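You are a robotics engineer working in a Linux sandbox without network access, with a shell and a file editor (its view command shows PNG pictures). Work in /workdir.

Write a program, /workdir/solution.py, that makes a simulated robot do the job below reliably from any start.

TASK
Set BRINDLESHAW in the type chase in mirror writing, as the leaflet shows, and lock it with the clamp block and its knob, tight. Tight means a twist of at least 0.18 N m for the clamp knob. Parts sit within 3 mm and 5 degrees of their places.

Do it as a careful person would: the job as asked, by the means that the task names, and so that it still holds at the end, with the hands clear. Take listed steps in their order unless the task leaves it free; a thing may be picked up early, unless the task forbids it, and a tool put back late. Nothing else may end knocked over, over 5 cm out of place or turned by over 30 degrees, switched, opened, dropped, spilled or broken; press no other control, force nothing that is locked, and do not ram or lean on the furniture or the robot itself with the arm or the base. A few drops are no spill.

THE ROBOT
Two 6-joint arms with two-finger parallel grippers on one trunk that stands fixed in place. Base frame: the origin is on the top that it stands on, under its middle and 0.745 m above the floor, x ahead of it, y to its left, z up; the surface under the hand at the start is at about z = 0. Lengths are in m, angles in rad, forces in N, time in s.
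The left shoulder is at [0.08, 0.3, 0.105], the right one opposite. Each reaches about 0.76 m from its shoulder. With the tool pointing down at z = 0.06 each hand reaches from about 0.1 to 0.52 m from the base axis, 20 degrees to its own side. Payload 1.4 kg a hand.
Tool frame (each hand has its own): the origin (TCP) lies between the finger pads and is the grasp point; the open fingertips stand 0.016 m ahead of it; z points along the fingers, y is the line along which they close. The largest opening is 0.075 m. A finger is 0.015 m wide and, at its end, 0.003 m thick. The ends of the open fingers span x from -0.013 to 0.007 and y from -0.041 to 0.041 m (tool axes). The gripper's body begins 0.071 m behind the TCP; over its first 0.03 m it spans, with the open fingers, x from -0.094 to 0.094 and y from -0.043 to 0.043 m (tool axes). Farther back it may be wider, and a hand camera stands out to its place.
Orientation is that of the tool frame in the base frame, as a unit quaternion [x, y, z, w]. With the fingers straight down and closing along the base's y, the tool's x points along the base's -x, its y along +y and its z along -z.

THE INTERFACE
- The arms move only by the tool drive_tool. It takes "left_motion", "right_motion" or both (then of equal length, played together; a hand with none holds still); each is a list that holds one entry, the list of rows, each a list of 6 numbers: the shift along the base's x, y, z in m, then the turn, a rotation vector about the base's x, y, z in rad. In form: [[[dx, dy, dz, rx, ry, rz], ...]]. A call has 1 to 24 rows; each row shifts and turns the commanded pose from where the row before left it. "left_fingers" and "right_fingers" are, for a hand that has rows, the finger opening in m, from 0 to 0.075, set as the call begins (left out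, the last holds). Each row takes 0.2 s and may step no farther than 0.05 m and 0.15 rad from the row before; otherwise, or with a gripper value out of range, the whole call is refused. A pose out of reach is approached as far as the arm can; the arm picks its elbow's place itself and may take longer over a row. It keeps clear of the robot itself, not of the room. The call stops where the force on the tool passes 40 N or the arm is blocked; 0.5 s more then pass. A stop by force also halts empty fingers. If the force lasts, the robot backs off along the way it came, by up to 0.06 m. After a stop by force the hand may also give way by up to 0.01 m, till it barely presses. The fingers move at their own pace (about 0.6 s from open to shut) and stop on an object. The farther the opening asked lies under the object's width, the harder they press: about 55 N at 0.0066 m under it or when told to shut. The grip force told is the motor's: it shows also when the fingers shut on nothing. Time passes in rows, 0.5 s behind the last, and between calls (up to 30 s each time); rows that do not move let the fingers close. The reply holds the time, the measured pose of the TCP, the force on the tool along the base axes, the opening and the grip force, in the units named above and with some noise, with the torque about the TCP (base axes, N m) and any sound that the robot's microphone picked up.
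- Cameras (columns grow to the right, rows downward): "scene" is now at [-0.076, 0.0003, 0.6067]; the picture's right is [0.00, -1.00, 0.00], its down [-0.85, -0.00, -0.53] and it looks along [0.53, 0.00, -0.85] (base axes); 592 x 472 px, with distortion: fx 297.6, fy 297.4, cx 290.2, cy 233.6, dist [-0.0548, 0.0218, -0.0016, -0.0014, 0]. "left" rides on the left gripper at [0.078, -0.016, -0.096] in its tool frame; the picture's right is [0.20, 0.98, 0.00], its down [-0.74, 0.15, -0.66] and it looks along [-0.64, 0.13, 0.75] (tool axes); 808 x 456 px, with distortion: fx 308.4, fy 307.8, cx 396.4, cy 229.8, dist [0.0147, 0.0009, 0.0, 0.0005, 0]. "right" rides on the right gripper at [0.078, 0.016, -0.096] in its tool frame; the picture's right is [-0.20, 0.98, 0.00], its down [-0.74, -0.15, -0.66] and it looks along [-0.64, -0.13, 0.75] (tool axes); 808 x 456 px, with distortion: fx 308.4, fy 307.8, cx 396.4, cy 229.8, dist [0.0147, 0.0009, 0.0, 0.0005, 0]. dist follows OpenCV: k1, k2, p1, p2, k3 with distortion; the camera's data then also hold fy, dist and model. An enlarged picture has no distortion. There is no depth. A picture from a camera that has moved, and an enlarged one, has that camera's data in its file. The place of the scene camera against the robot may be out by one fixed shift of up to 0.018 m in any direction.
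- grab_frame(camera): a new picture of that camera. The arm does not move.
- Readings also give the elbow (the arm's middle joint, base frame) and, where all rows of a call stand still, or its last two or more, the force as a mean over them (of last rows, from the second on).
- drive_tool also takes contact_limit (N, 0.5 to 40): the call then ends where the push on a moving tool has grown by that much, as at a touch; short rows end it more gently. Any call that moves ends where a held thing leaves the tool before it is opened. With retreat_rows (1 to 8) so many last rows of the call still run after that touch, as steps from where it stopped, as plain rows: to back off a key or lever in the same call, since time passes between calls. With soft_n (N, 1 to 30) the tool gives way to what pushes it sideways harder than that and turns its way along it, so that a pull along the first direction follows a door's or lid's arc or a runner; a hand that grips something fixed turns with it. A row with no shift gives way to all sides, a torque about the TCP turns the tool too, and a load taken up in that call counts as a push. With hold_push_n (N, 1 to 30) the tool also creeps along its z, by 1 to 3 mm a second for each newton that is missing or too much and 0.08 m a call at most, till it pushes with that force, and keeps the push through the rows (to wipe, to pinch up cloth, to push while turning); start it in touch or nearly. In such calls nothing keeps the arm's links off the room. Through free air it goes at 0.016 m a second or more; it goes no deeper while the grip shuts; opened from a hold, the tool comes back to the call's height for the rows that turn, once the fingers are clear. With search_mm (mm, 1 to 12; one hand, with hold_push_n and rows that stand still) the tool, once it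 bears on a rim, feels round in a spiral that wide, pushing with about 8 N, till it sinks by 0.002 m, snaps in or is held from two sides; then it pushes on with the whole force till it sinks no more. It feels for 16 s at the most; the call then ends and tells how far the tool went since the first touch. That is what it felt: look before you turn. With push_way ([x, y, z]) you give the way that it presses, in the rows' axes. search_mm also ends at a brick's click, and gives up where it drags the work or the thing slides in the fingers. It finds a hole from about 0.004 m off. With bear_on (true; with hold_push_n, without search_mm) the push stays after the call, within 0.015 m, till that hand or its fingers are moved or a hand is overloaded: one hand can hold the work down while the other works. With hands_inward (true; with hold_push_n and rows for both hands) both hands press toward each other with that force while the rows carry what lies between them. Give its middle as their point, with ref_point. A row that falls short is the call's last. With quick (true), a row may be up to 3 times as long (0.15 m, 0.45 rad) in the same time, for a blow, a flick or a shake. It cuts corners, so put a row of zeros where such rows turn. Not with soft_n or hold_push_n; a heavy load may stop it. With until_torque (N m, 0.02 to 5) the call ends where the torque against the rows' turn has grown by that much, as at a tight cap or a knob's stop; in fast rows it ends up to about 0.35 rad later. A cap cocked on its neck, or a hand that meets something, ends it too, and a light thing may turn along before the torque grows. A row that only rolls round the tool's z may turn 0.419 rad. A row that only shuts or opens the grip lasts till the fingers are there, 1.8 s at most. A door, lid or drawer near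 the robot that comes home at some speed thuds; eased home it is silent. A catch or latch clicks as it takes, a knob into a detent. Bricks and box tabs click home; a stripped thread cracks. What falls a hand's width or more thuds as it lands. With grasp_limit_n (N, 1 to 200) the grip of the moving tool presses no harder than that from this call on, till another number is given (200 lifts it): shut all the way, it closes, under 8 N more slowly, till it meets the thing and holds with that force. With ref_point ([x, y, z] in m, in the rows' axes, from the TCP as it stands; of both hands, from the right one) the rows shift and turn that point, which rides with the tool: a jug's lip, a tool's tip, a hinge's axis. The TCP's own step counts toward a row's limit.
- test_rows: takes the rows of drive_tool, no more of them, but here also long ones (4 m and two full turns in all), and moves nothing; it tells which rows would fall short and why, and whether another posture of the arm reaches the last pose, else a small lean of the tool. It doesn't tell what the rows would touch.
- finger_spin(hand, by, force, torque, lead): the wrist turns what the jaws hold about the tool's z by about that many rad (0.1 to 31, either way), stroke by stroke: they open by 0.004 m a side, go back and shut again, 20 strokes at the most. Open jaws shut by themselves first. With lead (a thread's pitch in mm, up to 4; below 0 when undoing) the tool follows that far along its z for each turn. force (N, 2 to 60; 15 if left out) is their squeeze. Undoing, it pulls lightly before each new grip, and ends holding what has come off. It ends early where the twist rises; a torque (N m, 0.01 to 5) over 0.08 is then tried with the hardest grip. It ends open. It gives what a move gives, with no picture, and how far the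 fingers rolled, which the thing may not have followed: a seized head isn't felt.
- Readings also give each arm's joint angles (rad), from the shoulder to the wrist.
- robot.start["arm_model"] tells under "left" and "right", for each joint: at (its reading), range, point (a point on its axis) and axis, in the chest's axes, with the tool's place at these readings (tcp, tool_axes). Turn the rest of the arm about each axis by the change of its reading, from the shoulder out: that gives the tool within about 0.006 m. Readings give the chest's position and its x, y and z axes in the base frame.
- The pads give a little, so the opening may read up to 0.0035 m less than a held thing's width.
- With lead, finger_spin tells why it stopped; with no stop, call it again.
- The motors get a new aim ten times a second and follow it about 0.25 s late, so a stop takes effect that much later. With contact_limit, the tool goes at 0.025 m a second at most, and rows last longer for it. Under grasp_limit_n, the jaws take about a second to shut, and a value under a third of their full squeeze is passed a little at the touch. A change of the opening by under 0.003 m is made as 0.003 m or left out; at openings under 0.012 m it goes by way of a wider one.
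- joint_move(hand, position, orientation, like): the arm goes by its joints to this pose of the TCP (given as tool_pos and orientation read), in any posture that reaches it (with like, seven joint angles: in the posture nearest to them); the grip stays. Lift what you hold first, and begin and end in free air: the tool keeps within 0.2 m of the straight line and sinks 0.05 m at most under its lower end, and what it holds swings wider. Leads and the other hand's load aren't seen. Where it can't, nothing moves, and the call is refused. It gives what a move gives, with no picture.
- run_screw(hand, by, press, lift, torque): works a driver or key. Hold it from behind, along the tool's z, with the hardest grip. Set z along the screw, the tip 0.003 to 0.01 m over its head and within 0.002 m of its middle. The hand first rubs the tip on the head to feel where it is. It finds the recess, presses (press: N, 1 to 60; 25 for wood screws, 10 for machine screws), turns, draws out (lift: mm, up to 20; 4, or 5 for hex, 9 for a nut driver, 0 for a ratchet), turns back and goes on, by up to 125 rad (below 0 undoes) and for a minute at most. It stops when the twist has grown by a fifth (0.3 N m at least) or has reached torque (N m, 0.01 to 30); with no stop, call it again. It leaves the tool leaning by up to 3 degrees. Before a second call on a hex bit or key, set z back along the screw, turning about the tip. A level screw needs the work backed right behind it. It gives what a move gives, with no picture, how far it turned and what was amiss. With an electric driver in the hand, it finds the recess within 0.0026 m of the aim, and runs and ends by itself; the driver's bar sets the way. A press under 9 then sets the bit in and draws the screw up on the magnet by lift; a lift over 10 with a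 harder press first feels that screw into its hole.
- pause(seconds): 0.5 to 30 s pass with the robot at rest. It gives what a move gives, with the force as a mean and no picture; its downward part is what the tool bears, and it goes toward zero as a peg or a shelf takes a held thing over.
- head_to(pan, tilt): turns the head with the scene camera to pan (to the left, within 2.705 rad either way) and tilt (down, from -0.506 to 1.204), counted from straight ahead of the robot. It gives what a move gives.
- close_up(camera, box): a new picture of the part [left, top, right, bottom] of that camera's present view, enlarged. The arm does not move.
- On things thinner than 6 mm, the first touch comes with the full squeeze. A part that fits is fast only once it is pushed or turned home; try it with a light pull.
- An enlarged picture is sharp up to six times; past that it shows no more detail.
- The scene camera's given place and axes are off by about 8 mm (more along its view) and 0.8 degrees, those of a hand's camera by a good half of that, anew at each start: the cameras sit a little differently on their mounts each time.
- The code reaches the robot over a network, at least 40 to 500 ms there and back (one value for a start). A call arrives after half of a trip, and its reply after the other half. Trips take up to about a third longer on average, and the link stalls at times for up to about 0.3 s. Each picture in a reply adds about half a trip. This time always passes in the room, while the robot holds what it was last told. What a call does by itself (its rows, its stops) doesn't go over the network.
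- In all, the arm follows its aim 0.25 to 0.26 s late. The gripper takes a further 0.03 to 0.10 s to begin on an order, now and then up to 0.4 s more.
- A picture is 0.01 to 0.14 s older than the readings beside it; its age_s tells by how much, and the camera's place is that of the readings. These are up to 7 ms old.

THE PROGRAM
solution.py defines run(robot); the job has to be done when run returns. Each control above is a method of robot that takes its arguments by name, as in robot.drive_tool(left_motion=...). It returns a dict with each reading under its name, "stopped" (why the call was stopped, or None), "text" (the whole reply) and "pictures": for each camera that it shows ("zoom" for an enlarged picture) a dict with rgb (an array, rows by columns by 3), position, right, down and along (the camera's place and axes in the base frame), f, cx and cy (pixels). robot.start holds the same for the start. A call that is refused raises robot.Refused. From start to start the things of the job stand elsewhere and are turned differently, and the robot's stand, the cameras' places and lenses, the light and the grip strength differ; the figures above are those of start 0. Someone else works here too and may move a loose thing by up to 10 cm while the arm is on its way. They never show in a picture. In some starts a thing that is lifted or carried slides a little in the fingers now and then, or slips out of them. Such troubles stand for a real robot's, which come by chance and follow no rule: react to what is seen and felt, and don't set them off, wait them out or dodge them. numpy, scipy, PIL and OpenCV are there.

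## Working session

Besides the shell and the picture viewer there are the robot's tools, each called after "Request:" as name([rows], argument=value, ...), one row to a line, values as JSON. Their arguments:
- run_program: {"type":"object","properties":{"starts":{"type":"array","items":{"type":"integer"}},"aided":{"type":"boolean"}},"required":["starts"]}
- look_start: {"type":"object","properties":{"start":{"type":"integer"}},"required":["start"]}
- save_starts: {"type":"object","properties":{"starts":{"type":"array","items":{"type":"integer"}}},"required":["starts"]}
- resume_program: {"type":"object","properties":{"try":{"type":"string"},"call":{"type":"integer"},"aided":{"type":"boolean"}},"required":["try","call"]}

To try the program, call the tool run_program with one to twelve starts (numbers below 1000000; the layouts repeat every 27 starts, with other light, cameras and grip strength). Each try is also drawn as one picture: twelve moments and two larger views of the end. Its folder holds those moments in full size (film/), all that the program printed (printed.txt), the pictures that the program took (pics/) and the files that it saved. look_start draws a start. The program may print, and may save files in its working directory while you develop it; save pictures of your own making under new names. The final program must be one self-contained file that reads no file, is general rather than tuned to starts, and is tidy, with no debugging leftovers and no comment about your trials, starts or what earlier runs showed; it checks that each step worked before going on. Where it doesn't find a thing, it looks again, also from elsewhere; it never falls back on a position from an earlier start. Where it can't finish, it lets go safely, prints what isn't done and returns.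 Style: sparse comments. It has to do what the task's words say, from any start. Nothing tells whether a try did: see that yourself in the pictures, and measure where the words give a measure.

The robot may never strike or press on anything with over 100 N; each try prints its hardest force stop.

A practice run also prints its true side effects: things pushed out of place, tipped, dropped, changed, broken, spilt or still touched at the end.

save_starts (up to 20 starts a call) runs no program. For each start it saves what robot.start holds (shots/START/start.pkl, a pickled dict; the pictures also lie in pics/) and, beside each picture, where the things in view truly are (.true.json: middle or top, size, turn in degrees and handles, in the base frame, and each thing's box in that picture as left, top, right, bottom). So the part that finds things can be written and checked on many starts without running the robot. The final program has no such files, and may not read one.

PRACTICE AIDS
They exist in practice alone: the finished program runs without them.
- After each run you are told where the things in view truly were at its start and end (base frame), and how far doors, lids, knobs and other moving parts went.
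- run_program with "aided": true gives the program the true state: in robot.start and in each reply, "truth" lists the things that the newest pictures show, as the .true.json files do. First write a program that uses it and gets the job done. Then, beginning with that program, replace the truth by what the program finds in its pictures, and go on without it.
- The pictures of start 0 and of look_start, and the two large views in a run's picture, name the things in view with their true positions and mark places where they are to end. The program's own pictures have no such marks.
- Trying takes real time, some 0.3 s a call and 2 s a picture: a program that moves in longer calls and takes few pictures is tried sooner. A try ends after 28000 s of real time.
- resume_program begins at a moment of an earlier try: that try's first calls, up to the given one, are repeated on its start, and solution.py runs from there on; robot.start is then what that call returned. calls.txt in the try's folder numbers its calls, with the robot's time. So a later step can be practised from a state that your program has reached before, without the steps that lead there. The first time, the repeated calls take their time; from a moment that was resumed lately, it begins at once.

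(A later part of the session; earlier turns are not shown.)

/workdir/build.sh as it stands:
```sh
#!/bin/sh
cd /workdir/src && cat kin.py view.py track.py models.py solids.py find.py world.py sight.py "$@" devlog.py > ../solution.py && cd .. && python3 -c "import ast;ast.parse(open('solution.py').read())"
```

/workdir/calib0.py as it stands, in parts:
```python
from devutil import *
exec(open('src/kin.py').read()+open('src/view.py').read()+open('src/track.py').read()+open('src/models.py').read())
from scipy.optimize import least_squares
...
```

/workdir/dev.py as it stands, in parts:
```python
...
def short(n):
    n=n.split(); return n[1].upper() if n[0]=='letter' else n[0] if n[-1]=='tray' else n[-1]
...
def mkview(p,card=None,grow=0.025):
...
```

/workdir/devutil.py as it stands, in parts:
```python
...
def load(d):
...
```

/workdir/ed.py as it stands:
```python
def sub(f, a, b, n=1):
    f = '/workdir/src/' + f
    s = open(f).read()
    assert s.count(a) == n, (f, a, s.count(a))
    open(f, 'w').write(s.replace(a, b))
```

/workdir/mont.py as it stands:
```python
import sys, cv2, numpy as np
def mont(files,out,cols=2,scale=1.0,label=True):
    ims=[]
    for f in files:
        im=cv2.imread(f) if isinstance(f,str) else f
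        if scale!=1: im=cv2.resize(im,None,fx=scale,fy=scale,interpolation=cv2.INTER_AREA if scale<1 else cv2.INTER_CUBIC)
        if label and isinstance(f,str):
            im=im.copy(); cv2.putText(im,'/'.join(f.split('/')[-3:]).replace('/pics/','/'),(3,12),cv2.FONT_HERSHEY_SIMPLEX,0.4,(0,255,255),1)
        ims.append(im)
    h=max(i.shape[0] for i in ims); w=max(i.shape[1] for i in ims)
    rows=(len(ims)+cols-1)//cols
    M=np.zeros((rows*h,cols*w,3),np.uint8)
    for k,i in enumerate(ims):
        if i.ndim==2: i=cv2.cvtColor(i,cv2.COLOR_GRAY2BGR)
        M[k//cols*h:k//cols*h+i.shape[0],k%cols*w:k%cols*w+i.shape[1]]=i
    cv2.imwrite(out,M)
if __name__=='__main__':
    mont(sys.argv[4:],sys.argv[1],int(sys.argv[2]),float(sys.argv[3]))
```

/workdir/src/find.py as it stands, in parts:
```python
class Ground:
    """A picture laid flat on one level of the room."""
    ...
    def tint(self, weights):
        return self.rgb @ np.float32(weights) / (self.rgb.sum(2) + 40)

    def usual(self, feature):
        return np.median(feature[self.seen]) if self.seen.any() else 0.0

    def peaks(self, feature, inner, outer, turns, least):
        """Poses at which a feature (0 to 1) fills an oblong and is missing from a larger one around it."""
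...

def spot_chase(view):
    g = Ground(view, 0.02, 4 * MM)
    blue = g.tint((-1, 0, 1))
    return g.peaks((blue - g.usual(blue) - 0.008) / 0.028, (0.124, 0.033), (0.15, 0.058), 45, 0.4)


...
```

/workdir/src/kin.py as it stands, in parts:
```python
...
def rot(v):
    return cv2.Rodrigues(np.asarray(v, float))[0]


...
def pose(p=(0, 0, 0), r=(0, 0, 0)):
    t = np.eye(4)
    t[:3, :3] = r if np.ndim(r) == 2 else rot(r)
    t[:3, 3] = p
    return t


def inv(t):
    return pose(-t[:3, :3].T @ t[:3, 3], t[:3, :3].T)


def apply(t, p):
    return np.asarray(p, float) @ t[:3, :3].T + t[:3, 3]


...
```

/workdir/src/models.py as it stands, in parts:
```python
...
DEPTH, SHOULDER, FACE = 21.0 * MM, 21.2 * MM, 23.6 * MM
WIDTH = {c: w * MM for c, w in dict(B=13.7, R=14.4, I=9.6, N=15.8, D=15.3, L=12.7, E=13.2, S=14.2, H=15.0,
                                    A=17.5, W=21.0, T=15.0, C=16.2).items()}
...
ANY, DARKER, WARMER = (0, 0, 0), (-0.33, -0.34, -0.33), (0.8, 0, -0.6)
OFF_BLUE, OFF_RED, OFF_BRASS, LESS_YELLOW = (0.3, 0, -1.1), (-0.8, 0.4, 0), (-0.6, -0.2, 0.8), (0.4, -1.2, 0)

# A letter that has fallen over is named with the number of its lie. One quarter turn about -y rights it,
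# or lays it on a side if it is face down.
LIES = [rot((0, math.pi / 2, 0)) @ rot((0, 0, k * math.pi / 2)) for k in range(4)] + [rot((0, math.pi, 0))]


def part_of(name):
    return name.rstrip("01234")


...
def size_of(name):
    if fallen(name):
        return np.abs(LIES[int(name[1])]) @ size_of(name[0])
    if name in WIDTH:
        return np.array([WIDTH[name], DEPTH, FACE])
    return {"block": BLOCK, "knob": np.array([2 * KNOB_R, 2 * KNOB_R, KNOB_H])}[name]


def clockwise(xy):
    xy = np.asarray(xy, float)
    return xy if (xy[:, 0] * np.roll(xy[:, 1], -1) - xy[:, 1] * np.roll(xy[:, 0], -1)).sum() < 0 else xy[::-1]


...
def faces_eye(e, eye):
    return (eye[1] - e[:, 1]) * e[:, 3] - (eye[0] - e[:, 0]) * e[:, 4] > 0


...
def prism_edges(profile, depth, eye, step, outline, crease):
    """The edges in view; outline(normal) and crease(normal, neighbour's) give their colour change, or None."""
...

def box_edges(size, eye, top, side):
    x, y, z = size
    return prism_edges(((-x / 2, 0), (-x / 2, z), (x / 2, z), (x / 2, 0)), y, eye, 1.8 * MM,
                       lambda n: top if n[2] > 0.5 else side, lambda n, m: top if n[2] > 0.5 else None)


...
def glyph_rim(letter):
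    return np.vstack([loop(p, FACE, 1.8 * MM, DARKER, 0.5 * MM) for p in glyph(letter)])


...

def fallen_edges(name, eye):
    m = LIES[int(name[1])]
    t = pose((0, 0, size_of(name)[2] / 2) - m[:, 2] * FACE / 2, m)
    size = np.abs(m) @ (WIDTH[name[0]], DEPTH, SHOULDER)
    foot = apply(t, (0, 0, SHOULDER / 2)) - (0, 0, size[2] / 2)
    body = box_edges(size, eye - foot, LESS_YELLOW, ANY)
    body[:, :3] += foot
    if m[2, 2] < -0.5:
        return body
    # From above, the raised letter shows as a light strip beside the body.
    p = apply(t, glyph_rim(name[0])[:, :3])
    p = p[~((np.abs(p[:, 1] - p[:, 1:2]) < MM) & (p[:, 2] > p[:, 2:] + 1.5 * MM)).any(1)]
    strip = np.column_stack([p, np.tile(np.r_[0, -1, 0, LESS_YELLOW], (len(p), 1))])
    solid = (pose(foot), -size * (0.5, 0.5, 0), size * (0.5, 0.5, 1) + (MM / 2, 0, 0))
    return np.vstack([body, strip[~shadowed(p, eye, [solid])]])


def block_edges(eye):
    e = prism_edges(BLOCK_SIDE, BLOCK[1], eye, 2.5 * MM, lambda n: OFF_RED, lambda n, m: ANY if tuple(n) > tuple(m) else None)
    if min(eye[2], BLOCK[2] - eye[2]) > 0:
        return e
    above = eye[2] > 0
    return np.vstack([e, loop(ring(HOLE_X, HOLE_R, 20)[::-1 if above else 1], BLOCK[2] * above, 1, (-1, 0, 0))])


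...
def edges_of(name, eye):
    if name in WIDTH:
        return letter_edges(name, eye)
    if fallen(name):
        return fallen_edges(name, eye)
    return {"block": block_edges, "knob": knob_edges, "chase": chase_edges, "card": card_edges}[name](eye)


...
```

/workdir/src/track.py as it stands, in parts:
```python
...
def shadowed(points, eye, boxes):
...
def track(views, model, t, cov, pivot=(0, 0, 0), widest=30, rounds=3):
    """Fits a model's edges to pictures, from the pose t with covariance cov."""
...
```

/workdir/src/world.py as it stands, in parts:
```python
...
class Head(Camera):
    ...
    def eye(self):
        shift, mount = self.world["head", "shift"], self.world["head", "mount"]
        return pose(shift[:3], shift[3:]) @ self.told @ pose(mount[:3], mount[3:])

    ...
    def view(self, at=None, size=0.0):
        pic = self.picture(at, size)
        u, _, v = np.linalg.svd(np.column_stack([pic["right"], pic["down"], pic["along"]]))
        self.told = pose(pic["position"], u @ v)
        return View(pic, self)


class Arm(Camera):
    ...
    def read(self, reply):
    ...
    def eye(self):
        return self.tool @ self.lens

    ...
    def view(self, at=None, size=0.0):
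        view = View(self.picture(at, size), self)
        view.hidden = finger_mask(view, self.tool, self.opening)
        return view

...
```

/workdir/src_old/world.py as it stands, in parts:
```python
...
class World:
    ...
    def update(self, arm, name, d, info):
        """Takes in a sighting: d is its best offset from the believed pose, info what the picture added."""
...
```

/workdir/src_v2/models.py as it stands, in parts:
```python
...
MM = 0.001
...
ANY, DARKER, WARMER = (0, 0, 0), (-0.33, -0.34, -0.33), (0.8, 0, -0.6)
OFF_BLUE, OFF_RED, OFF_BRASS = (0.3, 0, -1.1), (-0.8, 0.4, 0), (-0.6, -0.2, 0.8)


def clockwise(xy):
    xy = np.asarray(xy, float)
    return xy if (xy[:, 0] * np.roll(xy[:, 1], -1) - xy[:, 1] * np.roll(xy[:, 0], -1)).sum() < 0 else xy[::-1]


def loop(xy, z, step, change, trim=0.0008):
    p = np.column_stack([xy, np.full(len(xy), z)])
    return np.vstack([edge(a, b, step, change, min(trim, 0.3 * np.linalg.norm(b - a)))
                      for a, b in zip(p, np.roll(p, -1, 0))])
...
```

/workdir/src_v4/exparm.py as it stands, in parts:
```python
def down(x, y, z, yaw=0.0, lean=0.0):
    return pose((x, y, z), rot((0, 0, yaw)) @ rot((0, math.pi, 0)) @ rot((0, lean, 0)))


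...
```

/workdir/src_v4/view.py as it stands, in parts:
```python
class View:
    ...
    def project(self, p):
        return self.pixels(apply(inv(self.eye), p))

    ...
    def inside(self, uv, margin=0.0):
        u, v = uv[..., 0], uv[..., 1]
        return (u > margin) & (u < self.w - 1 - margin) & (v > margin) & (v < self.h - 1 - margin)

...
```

View /workdir/v/a.png

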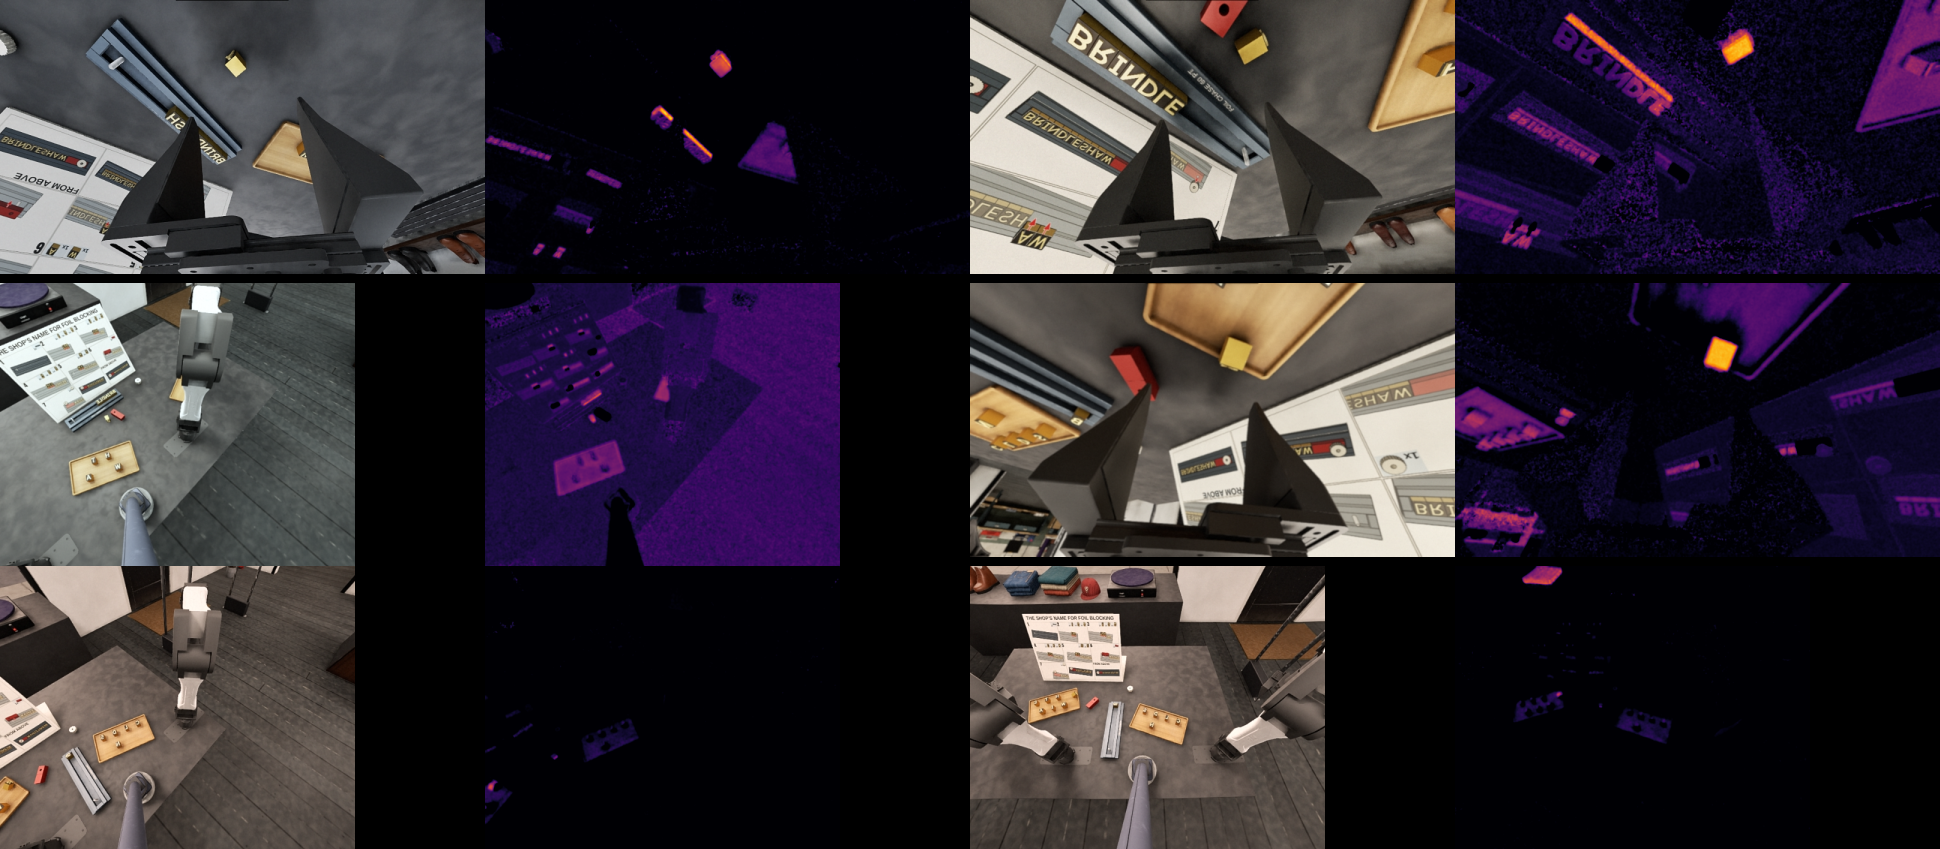

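```bash
cd /workdir && cp -r src src_v5 && cat ed.py && python3 - <<'E'
from ed import sub
sub('models.py','''OFF_BLUE, OFF_RED, OFF_BRASS, LESS_YELLOW = (0.3, 0, -1.1), (-0.8, 0.4, 0), (-0.6, -0.2, 0.8), (0.4, -1.2, 0)

# A letter that has fallen over is named with the number of its lie. One quarter turn about -y rights it,
# or lays it on a side if it is face down.
LIES = [rot((0, math.pi / 2, 0)) @ rot((0, 0, k * math.pi / 2)) for k in range(4)] + [rot((0, math.pi, 0))]


def part_of(name):
    return name.rstrip("01234")
''','''OFF_BLUE, OFF_RED, OFF_BRASS = (0.3, 0, -1.1), (-0.8, 0.4, 0), (-0.6, -0.2, 0.8)

# A fallen part is named with the number of its lie: on one of four sides, upside down, or still upright.
# A quarter turn about -y takes it from a side to upright, and from upside down to side 1.
LIES = [rot((0, pitch * math.pi / 2, 0)) @ rot((0, 0, turn * math.pi / 2))
        for pitch, turn in ((1, 0), (1, 1), (1, 2), (1, 3), (2, 1), (0, 0))]


def part_of(name):
    return name.rstrip("012345")
''')
sub('models.py','''        return np.abs(LIES[int(name[1])]) @ size_of(name[0])
''','''        return np.abs(LIES[int(name[-1])]) @ size_of(part_of(name))
''')
sub('models.py','''def clockwise(xy):''','''def lying(name):
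    """The part's own frame in the frame of its lie."""
    m = LIES[int(name[-1])]
    return pose((0, 0, size_of(name)[2] / 2) - m[:, 2] * size_of(part_of(name))[2] / 2, m)


def body_middle(name):
    return apply(lying(name), (0, 0, min(size_of(part_of(name))[2], SHOULDER) / 2))


def clockwise(xy):''')
s=open('src/models.py').read()
a=s.index('def fallen_edges'); b=s.index('def block_edges')
s=s[:a]+'''def tumbled_letter_edges(letter, eye):
    x = WIDTH[letter] / 2
    body = prism_edges(((-x, 0), (-x, SHOULDER), (x, SHOULDER), (x, 0)), DEPTH, eye, 1.8 * MM, lambda n: OFF_BRASS, any_crease)
    rim = glyph_rim(letter) * np.r_[np.ones(6), ANY]
    if eye[2] < FACE:
        solid = np.eye(4), (-x - MM / 3, -(DEPTH + MM) / 2, 0), (x + MM / 3, (DEPTH + MM) / 2, SHOULDER + MM / 3)
        rim = rim[faces_eye(rim, eye) & ~shadowed(rim[:, :3], eye, [solid])]
    return np.vstack([body, rim])


def fallen_edges(name, eye):
    t, part = lying(name), part_of(name)
    e = (tumbled_letter_edges if part in WIDTH else edges_of)(part, apply(inv(t), eye))
    return np.column_stack([apply(t, e[:, :3]), e[:, 3:6] @ t[:3, :3].T, e[:, 6:]])


'''+s[b:]
s=s.replace('''lambda n: OFF_RED, lambda n, m: ANY if tuple(n) > tuple(m) else None)''','''lambda n: OFF_RED, any_crease)''')
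s=s.replace('''def box_edges(''','''def any_crease(n, m):
    return ANY if tuple(n) > tuple(m) else None


def box_edges(''')
open('src/models.py','w').write(s)
sub('find.py','''def spot_chase(view):''','''def spot_brass(view):
    g = Ground(view, 0.015, 2.5 * MM)
    yellow = g.tint((-0.5, 1, -0.5))
    return g.peaks((yellow - g.usual(yellow)) / 0.08, (0.008, 0.008), (0.03, 0.03), 2, 0.15)


def spot_chase(view):''')
E
cat > an45.py <<'E'
exec(open('dev.py').read())
from an29 import cases
import pickle
def data():
    out=[]
    for d,n0,L in (('019_start2',574,'A'),('020_start9',435,'S'),('020_start13',114,'R'),('020_start17',300,'D')):
        rd=None; T={}
        for n,name,args,r in load('runs/'+d):
            if 't' in r: rd=r
            for t in r.get('truth') or []: T[short(t['name'])]=t
            if n0<n<n0+260 and r.get('pictures'):
                c,p=list(r['pictures'].items())[0]
                p.update(read=rd,cam=args['camera'])
                v=mkview(p,None,0.012); uv=v.project(np.array(T[L]['centre']))
                if c=='zoom' and v.inside(uv,60) and v.hidden[int(uv[1]),int(uv[0])]<0.5 and v.f[0]/np.linalg.norm(v.eye[:3,3]-T[L]['centre'])>1500:
                    out.append(dict(s=d,n=n,pic=p,truth=T[L],letter=L,all=list(T.values())))
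    for s in (1,5,7):
        last=None
        for n,name,args,r in load(f'runs/017_start{s}'):
            if 't' in r: rd=r
            if r.get('pictures'):
                p=list(r['pictures'].values())[0]; p.update(read=rd,cam=args.get('camera')); last=(p,r.get('truth'))
            if name=='note' and args['tag']=='view':
                tr=[t for t in last[1] if short(t['name'])==args['letter']]
                if tr: out.append(dict(s=s,n=n,pic=last[0],truth=tr[0],letter=args['letter'],all=last[1]))
    return out
if __name__=='__main__':
    D=data(); pickle.dump(D,open('fallen.pkl','wb')); print(len(D))
    for c in D: print(c['s'],c['n'],c['pic']['cam'],c['letter'],c['truth']['tilt'],c['truth']['foot_top_z'],round(c['pic']['f']),end=' | ')
E
OMP_NUM_THREADS=1 python3 an45.py
```

```text
def sub(f, a, b, n=1):
    f = '/workdir/src/' + f
    s = open(f).read()
    assert s.count(a) == n, (f, a, s.count(a))
    open(f, 'w').write(s.replace(a, b))
203
019_start2 582 right A 90 [0.0, 0.021] 1038 | 019_start2 594 scene A 90 [0.0, 0.021] 1637 | 019_start2 607 scene A 90 [0.0, 0.021] 1737 | 019_start2 614 scene A 90 [0.0, 0.021] 1749 | 019_start2 620 scene A 90 [0.0, 0.021] 1653 | 019_start2 630 scene A 90 [0.0, 0.021] 1681 | 019_start2 631 scene A 90 [0.0, 0.021] 1673 | 019_start2 639 scene A 90 [0.0, 0.021] 1637 | 019_start2 648 scene A 90 [0.0, 0.021] 1653 | 019_start2 652 left A 90 [0.0, 0.021] 1854 | 019_start2 658 scene A 90 [0.0, 0.021] 1637 | 019_start2 668 scene A 90 [0.0, 0.021] 1737 | 019_start2 680 scene A 90 [0.0, 0.021] 1737 | 019_start2 685 right A 90 [0.0, 0.021] 1821 | 019_start2 691 scene A 90 [0.0, 0.021] 1737 | 019_start2 698 scene A 90 [0.0, 0.021] 1737 | 019_start2 705 scene A 90 [0.0, 0.021] 1731 | 019_start2 711 scene A 90 [0.0, 0.021] 1637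 | 019_start2 719 scene A 90 [0.0, 0.021] 1637 | 019_start2 729 scene A 90 [0.0, 0.021] 1637 | 019_start2 737 scene A 90 [0.0, 0.021] 1637 | 019_start2 745 scene A 90 [0.0, 0.021] 1637 | 019_start2 756 scene A 90 [0.0, 0.021] 1637 | 019_start2 760 left A 90 [0.0, 0.021] 1850 | 019_start2 765 scene A 90 [0.0, 0.021] 1637 | 019_start2 774 scene A 90 [0.0, 0.021] 1637 | 019_start2 785 scene A 90 [0.0, 0.021] 1735 | 019_start2 796 scene A 90 [0.0, 0.021] 1735 | 019_start2 803 right A 90 [0.0, 0.021] 1577 | 019_start2 818 scene A 90 [0.0, 0.021] 1735 | 019_start2 833 scene A 90 [0.0, 0.021] 1731 | 020_start9 440 right S 90 [0.0, 0.021] 439 | 020_start9 441 right S 90 [0.0, 0.021] 599 | 020_start9 442 right S 90 [0.0, 0.021] 1292 | 020_start9 450 scene S 90 [0.0, 0.021] 1682 | 020_start9 451 scene S 90 [0.0, 0.021] 1666 | 020_start9 457 scene S 90 [0.0, 0.021] 1581 | 020_start9 463 scene S 90 [0.0, 0.021] 1661 | 020_start9 472 scene S 90 [0.0, 0.021] 1664 | 020_start9 478 scene S 90 [0.0, 0.021] 1696 | 020_start9 479 scene S 90 [0.0, 0.021] 1669 | 020_start9 485 scene S 90 [0.0, 0.021] 1597 | 020_start9 494 scene S 90 [0.0, 0.021] 1626 | 020_start9 502 scene S 90 [0.0, 0.021] 1597 | 020_start9 511 scene S 90 [0.0, 0.021] 1597 | 020_start9 521 scene S 90 [0.0, 0.021] 1597 | 020_start9 531 scene S 90 [0.0, 0.021] 1681 | 020_start9 537 right S 90 [0.0, 0.021] 1714 | 020_start9 543 scene S 90 [0.0, 0.021] 1664 | 020_start9 547 right S 90 [0.0, 0.021] 1844 | 020_start9 561 scene S 90 [0.0, 0.021] 1681 | 020_start9 567 scene S 90 [0.0, 0.021] 1694 | 020_start9 568 scene S 90 [0.0, 0.021] 1685 | 020_start9 574 scene S 90 [0.0, 0.021] 1581 | 020_start9 582 scene S 90 [0.0, 0.021] 1581 | 020_start9 593 scene S 90 [0.0, 0.021] 1581 | 020_start9 601 scene S 90 [0.0, 0.021] 1581 | 020_start9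 606 left S 90 [0.0, 0.021] 1166 | 020_start9 607 left S 90 [0.0, 0.021] 1850 | 020_start9 613 scene S 90 [0.0, 0.021] 1581 | 020_start9 622 scene S 90 [0.0, 0.021] 1594 | 020_start9 631 scene S 90 [0.0, 0.021] 1581 | 020_start9 653 scene S 90 [0.0, 0.021] 1664 | 020_start9 667 scene S 90 [0.0, 0.021] 1681 | 020_start9 668 scene S 90 [0.0, 0.021] 1671 | 020_start9 674 scene S 90 [0.0, 0.021] 1581 | 020_start9 681 scene S 90 [0.0, 0.021] 1664 | 020_start9 688 scene S 90 [0.0, 0.021] 1664 | 020_start9 694 scene S 90 [0.0, 0.021] 1694 | 020_start13 120 left R 63 [0.004, 0.027] 409 | 020_start13 151 scene R 63 [0.004, 0.027] 1293 | 020_start13 163 scene R 63 [0.004, 0.027] 1486 | 020_start13 167 scene R 63 [0.004, 0.027] 1411 | 020_start13 182 scene R 63 [0.004, 0.027] 1293 | 020_start13 191 scene R 63 [0.004, 0.027] 1293 | 020_start13 200 scene R 63 [0.004, 0.027] 1278 | 020_start13 208 scene R 63 [0.004, 0.027] 1278 | 020_start13 221 scene R 63 [0.004, 0.027] 1503 | 020_start13 229 scene R 63 [0.004, 0.027] 1308 | 020_start13 241 scene R 63 [0.004, 0.027] 1308 | 020_start13 250 scene R 63 [0.004, 0.027] 1308 | 020_start13 255 right R 63 [0.004, 0.027] 1575 | 020_start13 261 scene R 63 [0.004, 0.027] 1278 | 020_start13 271 scene R 63 [0.004, 0.027] 1308 | 020_start13 281 scene R 63 [0.004, 0.027] 1308 | 020_start13 303 scene R 63 [0.004, 0.027] 1503 | 020_start13 310 scene R 63 [0.004, 0.027] 1293 | 020_start13 317 scene R 63 [0.004, 0.027] 1293 | 020_start13 329 scene R 63 [0.004, 0.027] 1471 | 020_start13 333 scene R 63 [0.004, 0.027] 1426 | 020_start13 348 scene R 63 [0.004, 0.027] 1308 | 020_start13 357 scene R 63 [0.004, 0.027] 1308 | 020_start13 367 scene R 63 [0.004, 0.027] 1308 | 020_start17 350 scene D 90 [0.0, 0.021] 1710 | 020_start17 357 scene D 90 [0.0, 0.021]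 1647 | 020_start17 358 scene D 90 [0.0, 0.021] 1651 | 020_start17 377 scene D 90 [0.0, 0.021] 1651 | 020_start17 378 scene D 90 [0.0, 0.021] 1631 | 020_start17 388 scene D 90 [0.0, 0.021] 1651 | 020_start17 389 scene D 90 [0.0, 0.021] 1631 | 020_start17 400 scene D 90 [0.0, 0.021] 1670 | 020_start17 401 scene D 90 [0.0, 0.021] 1631 | 020_start17 414 scene D 90 [0.0, 0.021] 1636 | 020_start17 425 scene D 90 [0.0, 0.021] 1636 | 020_start17 437 scene D 90 [0.0, 0.021] 1636 | 020_start17 452 scene D 90 [0.0, 0.021] 1715 | 020_start17 459 scene D 90 [0.0, 0.021] 1631 | 020_start17 460 scene D 90 [0.0, 0.021] 1668 | 020_start17 469 scene D 90 [0.0, 0.021] 1631 | 020_start17 470 scene D 90 [0.0, 0.021] 1668 | 020_start17 475 left D 90 [0.0, 0.021] 1856 | 020_start17 476 left D 90 [0.0, 0.021] 1852 | 020_start17 482 scene D 90 [0.0, 0.021] 1631 | 020_start17 483 scene D 90 [0.0, 0.021] 1668 | 020_start17 492 scene D 90 [0.0, 0.021] 1631 | 020_start17 493 scene D 90 [0.0, 0.021] 1668 | 020_start17 502 scene D 90 [0.0, 0.021] 1631 | 020_start17 503 scene D 90 [0.0, 0.021] 1668 | 020_start17 515 scene D 90 [0.0, 0.021] 1654 | 020_start17 516 scene D 90 [0.0, 0.021] 1631 | 020_start17 522 left D 90 [0.0, 0.021] 1844 | 020_start17 535 scene D 90 [0.0, 0.021] 1631 | 020_start17 536 scene D 90 [0.0, 0.021] 1668 | 020_start17 548 scene D 90 [0.0, 0.021] 1651 | 020_start17 554 right D 90 [0.0, 0.021] 1860 | 1 97 scene B 0 [0.0, 0.023] 1756 | 1 111 left R 90 [0.0, 0.015] 482 | 1 116 scene R 90 [0.0, 0.015] 1832 | 1 134 left I 90 [0.0, 0.01] 484 | 1 136 left I 90 [0.0, 0.01] 482 | 1 140 left I 90 [0.0, 0.01] 474 | 1 146 scene I 90 [0.0, 0.01] 1792 | 1 162 right N 90 [0.004, 0.02] 477 | 1 164 right N 90 [0.004, 0.02] 487 | 1 166 right N 90 [0.004, 0.02] 492 | 1 172 scene N 90 [0.004, 0.02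] 1878 | 1 187 right D 0 [0.0, 0.023] 492 | 1 189 right D 0 [0.0, 0.023] 484 | 1 191 right D 0 [0.0, 0.023] 484 | 1 197 scene D 0 [0.0, 0.023] 1932 | 1 216 right L 90 [0.0, 0.013] 487 | 1 218 right L 90 [0.0, 0.013] 489 | 1 220 right L 90 [0.0, 0.013] 487 | 1 226 scene L 90 [0.0, 0.013] 1827 | 1 246 left H 90 [0.004, 0.019] 479 | 1 248 left H 90 [0.004, 0.019] 484 | 1 251 left H 90 [0.004, 0.019] 474 | 1 257 scene H 90 [0.004, 0.019] 1952 | 5 95 right B 0 [0.0, 0.023] 481 | 5 100 scene B 0 [0.0, 0.023] 1818 | 5 117 left R 90 [0.0, 0.015] 438 | 5 119 left R 90 [0.0, 0.015] 441 | 5 121 left R 90 [0.0, 0.015] 441 | 5 127 scene R 90 [0.0, 0.015] 1875 | 5 140 left I 90 [0.0, 0.021] 441 | 5 142 left I 90 [0.0, 0.021] 440 | 5 145 left I 90 [0.0, 0.021] 442 | 5 151 scene I 90 [0.0, 0.021] 1909 | 5 164 right N 90 [0.004, 0.02] 477 | 5 166 right N 90 [0.004, 0.02] 481 | 5 168 right N 90 [0.004, 0.02] 480 | 5 174 scene N 90 [0.004, 0.02] 1787 | 5 188 right D 0 [0.0, 0.023] 479 | 5 191 right D 0 [0.0, 0.023] 484 | 5 195 right D 0 [0.0, 0.023] 479 | 5 201 scene D 0 [0.0, 0.023] 1701 | 5 216 right L 90 [0.0, 0.013] 482 | 5 218 right L 90 [0.0, 0.013] 472 | 5 220 right L 90 [0.0, 0.013] 477 | 5 226 scene L 90 [0.0, 0.013] 1905 | 5 242 left E 90 [0.0, 0.013] 440 | 5 244 left E 90 [0.0, 0.013] 440 | 5 246 left E 90 [0.0, 0.013] 442 | 5 251 scene E 90 [0.0, 0.013] 1905 | 5 267 left H 90 [0.004, 0.019] 441 | 5 269 left H 90 [0.004, 0.019] 436 | 5 271 left H 90 [0.004, 0.019] 437 | 5 277 scene H 90 [0.004, 0.019] 1884 | 7 90 right B 0 [0.0, 0.023] 458 | 7 96 scene B 0 [0.0, 0.023] 1710 | 7 116 left R 90 [0.0, 0.015] 484 | 7 118 left R 90 [0.0, 0.015] 484 | 7 120 left R 90 [0.0, 0.015] 482 | 7 126 scene R 90 [0.0, 0.015] 1709 | 7 142 left I 90 [0.0, 0.021] 482 | 7 144 left I 90 [0.0, 0.021]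 482 | 7 147 left I 90 [0.0, 0.021] 490 | 7 153 scene I 90 [0.0, 0.021] 1728 | 7 167 right N 90 [0.004, 0.02] 463 | 7 169 right N 90 [0.004, 0.02] 466 | 7 171 right N 90 [0.004, 0.02] 464 | 7 177 scene N 90 [0.004, 0.02] 1651 | 7 191 right D 0 [0.0, 0.023] 464 | 7 193 right D 0 [0.0, 0.023] 468 | 7 195 right D 0 [0.0, 0.023] 458 | 7 201 scene D 0 [0.0, 0.023] 1715 | 7 223 scene L 90 [0.0, 0.013] 1713 | 7 239 left E 90 [0.0, 0.021] 489 | 7 245 scene E 90 [0.0, 0.021] 1710 | 7 258 left H 90 [0.004, 0.019] 490 | 7 260 left H 90 [0.004, 0.019] 480 | 7 262 left H 90 [0.004, 0.019] 479 | 7 267 scene H 90 [0.004, 0.019] 1704 | 
```

```bash
cd /workdir && cat > an46.py <<'E'
exec(open('dev.py').read())
import pickle,sys
from collections import Counter
D=pickle.load(open('fallen.pkl','rb'))
TILTS=[(0,0,0)]+[(0.45*math.cos(a),0.45*math.sin(a),0) for a in np.arange(5)*2*math.pi/5]
def best(view,starts,spread,raysd,rounds):
    out=[]
    for name,t in starts:
        piv=body_middle(name); ray=apply(inv(t),view.eye[:3,3])-piv; ray=np.r_[ray/np.linalg.norm(ray)*raysd,0,0,0]
        fit=track([view],lambda e:edges_of(name,e),t,np.diag(spread)**2+np.outer(ray,ray),piv,60,rounds)
        out.append((fit.count*(fit.support-0.5),name,fit))
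    return sorted(out,key=lambda o:-o[0])
def around(name,m): return m@pose(-body_middle(name))
def find(view,part,at):
    for tilts in (TILTS[:1],TILTS[1:]):
        starts=[(part+lie,around(part+lie,pose(at,tilt)@pose(r=(0,0,k*math.pi/n/(2 if n==3 else 1))))) for lie,n in (('0',3),('4',6)) for k in range(n) for tilt in tilts]
        o=best(view,starts,[0.003]*3+[0.12,0.12,0.18],0.008,3)
        _,name,fit=max(o,key=lambda o:o[2].support)
        if fit.support>0.72: break
    m=fit.pose@pose(body_middle(name))
    starts=[(part+lie,around(part+lie,m@pose(r=(0,0,k*math.pi/2)))) for lie in '012345' for k in range(4)]
    return fit.support,best(view,starts,[0.0005]*3+[0.02]*3,0.002,2)
ims=[]
sel=[c for k,c in enumerate(D) if c['pic']['cam']!='scene' or isinstance(c['s'],int) and k%2 or k%12==0]
sel=sel[int(sys.argv[1])::int(sys.argv[2])]
for c in sel:
    p=c['pic']; v=mkview(p,None,0.012); t0=time.time()
    tc=np.array(c['truth']['centre']); pk=spot_brass(v)
    if not pk: print(c['s'],c['n'],'no peak'); continue
    s,t=min(pk,key=lambda f:np.linalg.norm(f[1][:2,3]-tc[:2])); at=np.r_[t[:2,3],0.015]
    rank=[f[0] for f in pk].index(s)
    s1,o=find(v,c['letter'],at); sc,name,fit=o[0]
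    ax=(fit.pose@lying(name))[:3,2]; tilt=math.degrees(math.acos(ax[2]))
    sec=next(x for x in o if (x[2].pose@lying(x[1]))[:3,2]@ax<0.8)
    h=size_of(name)[2]; th=np.diff(c['truth']['foot_top_z'])[0]
    ok=abs(tilt-c['truth']['tilt'])<12 and (abs(h-th)<0.002 or c['truth']['tilt']==63)
    print(c['s'],c['n'],p['cam'][0],c['letter'],f'pk{rank} {s:.2f} s1 {s1:.2f}',name,f'{fit.support:.2f} sc {sc:.0f}/{sec[1]} {sec[0]:.0f} tilt {tilt:.0f}/{c["truth"]["tilt"]} lev {math.degrees(math.acos(fit.pose[2,2])):.0f}','' if ok else 'BAD',f'{time.time()-t0:.1f}s')
    uv=v.project(at); px=v.f[0]/np.linalg.norm(v.eye[:3,3]-at); k=100/(px*0.028)
    M=np.array([[k,0,100-uv[0]*k],[0,k,100-uv[1]*k]]); im=cv2.warpAffine(cv2.imread(p['file']),M,(200,200),flags=cv2.INTER_CUBIC)
    e=edges_of(name,apply(inv(fit.pose),v.eye[:3,3]))
    for u in v.project(apply(fit.pose,e[:,:3]))*k+M[:,2]: cv2.circle(im,tuple(np.round(u*8).astype(int).tolist()),8,(0,255,0) if ok else (0,0,255),-1,cv2.LINE_AA,3)
    cv2.putText(im,f"{c['n']} {name}",(1,10),0,0.4,(0,255,255),1); ims.append(im)
mont(ims,f'v/a{sys.argv[1]}.png',8)
E
OMP_NUM_THREADS=1 python3 an46.py 0 2
```

```text
019_start2 582 r A pk0 0.74 s1 0.79 A1 0.82 sc 43/A3 29 tilt 89/90 lev 3  1.4s
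019_start2 680 s A pk0 0.72 s1 0.85 A1 0.85 sc 32/A4 25 tilt 91/90 lev 1  0.6s
019_start2 760 l A pk0 0.65 s1 0.94 A3 0.96 sc 18/A4 18 tilt 86/90 lev 4  1.2s
019_start2 803 r A pk0 0.58 s1 0.78 A1 0.82 sc 43/A4 25 tilt 88/90 lev 3  2.5s
020_start9 441 r S pk0 0.59 s1 0.91 S4 0.91 sc 26/S3 26 tilt 177/90 lev 3 BAD 0.8s
020_start9 457 s S pk0 0.69 s1 0.77 S3 0.74 sc 31/S3 24 tilt 89/90 lev 1  0.9s
020_start9 543 s S pk2 0.32 s1 0.75 S4 0.44 sc -6/S1 -7 tilt 155/90 lev 25 BAD 2.8s
020_start9 606 l S pk1 0.63 s1 0.73 S3 0.71 sc 27/S4 20 tilt 91/90 lev 3  1.1s
020_start9 622 s S pk1 0.41 s1 0.59 S4 0.60 sc 9/S1 6 tilt 170/90 lev 10 BAD 3.4s
020_start13 167 s R pk0 0.57 s1 0.79 R0 0.80 sc 40/R0 26 tilt 62/63 lev 28  2.7s
020_start13 281 s R pk0 0.40 s1 0.77 R0 0.79 sc 39/R0 24 tilt 63/63 lev 27  2.9s
020_start17 469 s D pk0 0.67 s1 0.92 D1 0.87 sc 38/D4 38 tilt 89/90 lev 1  0.8s
020_start17 476 l D pk0 0.61 s1 0.77 D3 0.97 sc 23/D4 23 tilt 90/90 lev 2  0.8s
020_start17 554 r D pk0 0.55 s1 0.54 D0 0.53 sc 3/D0 3 tilt 102/90 lev 17 BAD 5.2s
1 111 l R pk0 0.72 s1 0.73 R4 0.73 sc 20/R1 20 tilt 174/90 lev 6 BAD 1.0s
1 134 l I pk0 0.68 s1 0.79 I4 0.77 sc 17/I1 17 tilt 130/90 lev 50 BAD 3.7s
1 140 l I pk0 0.70 s1 0.76 I0 0.88 sc 34/I0 28 tilt 87/90 lev 3  1.0s
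1 162 r N pk0 0.67 s1 0.84 N2 0.86 sc 34/N0 27 tilt 89/90 lev 4  1.0s
1 166 r N pk0 0.56 s1 0.79 N0 0.80 sc 28/N2 20 tilt 109/90 lev 20 BAD 0.7s
1 187 r D pk0 0.31 s1 0.93 D5 0.82 sc 42/D4 39 tilt 6/0 lev 6  0.9s
1 191 r D pk1 0.45 s1 0.82 D4 0.83 sc 23/D5 20 tilt 177/0 lev 3 BAD 0.9s
1 216 r L pk0 0.71 s1 0.76 L0 0.75 sc 29/L0 23 tilt 89/90 lev 2  1.2s
1 220 r L pk0 0.65 s1 0.83 L0 0.87 sc 33/L0 29 tilt 87/90 lev 5  1.2s
1 246 l H pk0 0.64 s1 0.85 H0 0.85 sc 36/H0 29 tilt 90/90 lev 0  1.2s
1 251 l H pk1 0.55 s1 0.76 H0 0.54 sc 4/H4 3 tilt 96/90 lev 16  1.3s
5 95 r B pk0 0.50 s1 0.81 B5 0.83 sc 39/B4 20 tilt 5/0 lev 5  1.1s
5 117 l R pk0 0.81 s1 0.82 R0 0.92 sc 40/R0 32 tilt 92/90 lev 3  0.9s
5 121 l R pk0 0.67 s1 0.76 R0 0.79 sc 19/R2 15 tilt 86/90 lev 14  3.7s
5 140 l I pk1 0.80 s1 0.95 I1 0.93 sc 34/I4 29 tilt 91/90 lev 3  0.9s
5 145 l I pk1 0.57 s1 0.78 I3 0.79 sc 24/I4 23 tilt 89/90 lev 5  0.9s
5 164 r N pk0 0.63 s1 0.78 N2 0.78 sc 26/N1 10 tilt 71/90 lev 21 BAD 3.4s
5 168 r N pk0 0.63 s1 0.78 N2 0.86 sc 29/N2 26 tilt 91/90 lev 5  1.0s
5 188 r D pk0 0.50 s1 0.84 D5 0.84 sc 39/D1 25 tilt 4/0 lev 4  1.6s
5 195 r D pk2 0.39 s1 0.89 D5 0.86 sc 47/D4 35 tilt 5/0 lev 5  1.1s
5 216 r L pk0 0.74 s1 0.78 L2 0.85 sc 34/L2 27 tilt 100/90 lev 11  1.0s
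5 220 r L pk0 0.76 s1 0.89 L0 0.92 sc 37/L0 35 tilt 86/90 lev 5  1.0s
5 242 l E pk0 0.85 s1 0.80 E0 0.89 sc 36/E2 28 tilt 91/90 lev 3  1.0s
5 246 l E pk0 0.82 s1 0.70 E2 0.77 sc 24/E0 12 tilt 98/90 lev 18  3.6s
5 267 l H pk0 0.69 s1 0.80 H4 0.80 sc 21/H1 20 tilt 176/90 lev 4 BAD 0.9s
5 271 l H pk1 0.67 s1 0.68 H2 0.72 sc 21/H0 17 tilt 97/90 lev 9  3.8s
7 90 r B pk0 0.49 s1 0.87 B5 0.87 sc 43/B4 26 tilt 2/0 lev 2  1.0s
7 116 l R pk0 0.83 s1 0.85 R0 0.85 sc 33/R2 24 tilt 89/90 lev 1  1.0s
7 120 l R pk0 0.84 s1 0.83 R0 0.83 sc 31/R2 21 tilt 86/90 lev 4  1.0s
7 142 l I pk0 0.78 s1 0.93 I3 0.92 sc 37/I4 35 tilt 90/90 lev 1  0.9s
7 147 l I pk0 0.69 s1 0.89 I1 0.88 sc 33/I4 31 tilt 89/90 lev 1  0.9s
7 167 r N pk0 0.67 s1 0.78 N0 0.80 sc 29/N0 25 tilt 90/90 lev 0  0.9s
7 171 r N pk0 0.67 s1 0.86 N2 0.86 sc 36/N0 29 tilt 89/90 lev 2  1.0s
7 191 r D pk0 0.35 s1 0.87 D4 0.87 sc 33/D3 31 tilt 178/0 lev 2 BAD 1.0s
7 195 r D pk0 0.49 s1 0.85 D5 0.86 sc 47/D4 31 tilt 2/0 lev 2  1.0s
7 239 l E pk0 0.79 s1 0.94 E3 0.87 sc 33/E3 31 tilt 88/90 lev 2  1.0s
7 260 l H pk0 0.66 s1 0.81 H0 0.88 sc 39/H0 31 tilt 89/90 lev 2  0.9s
```

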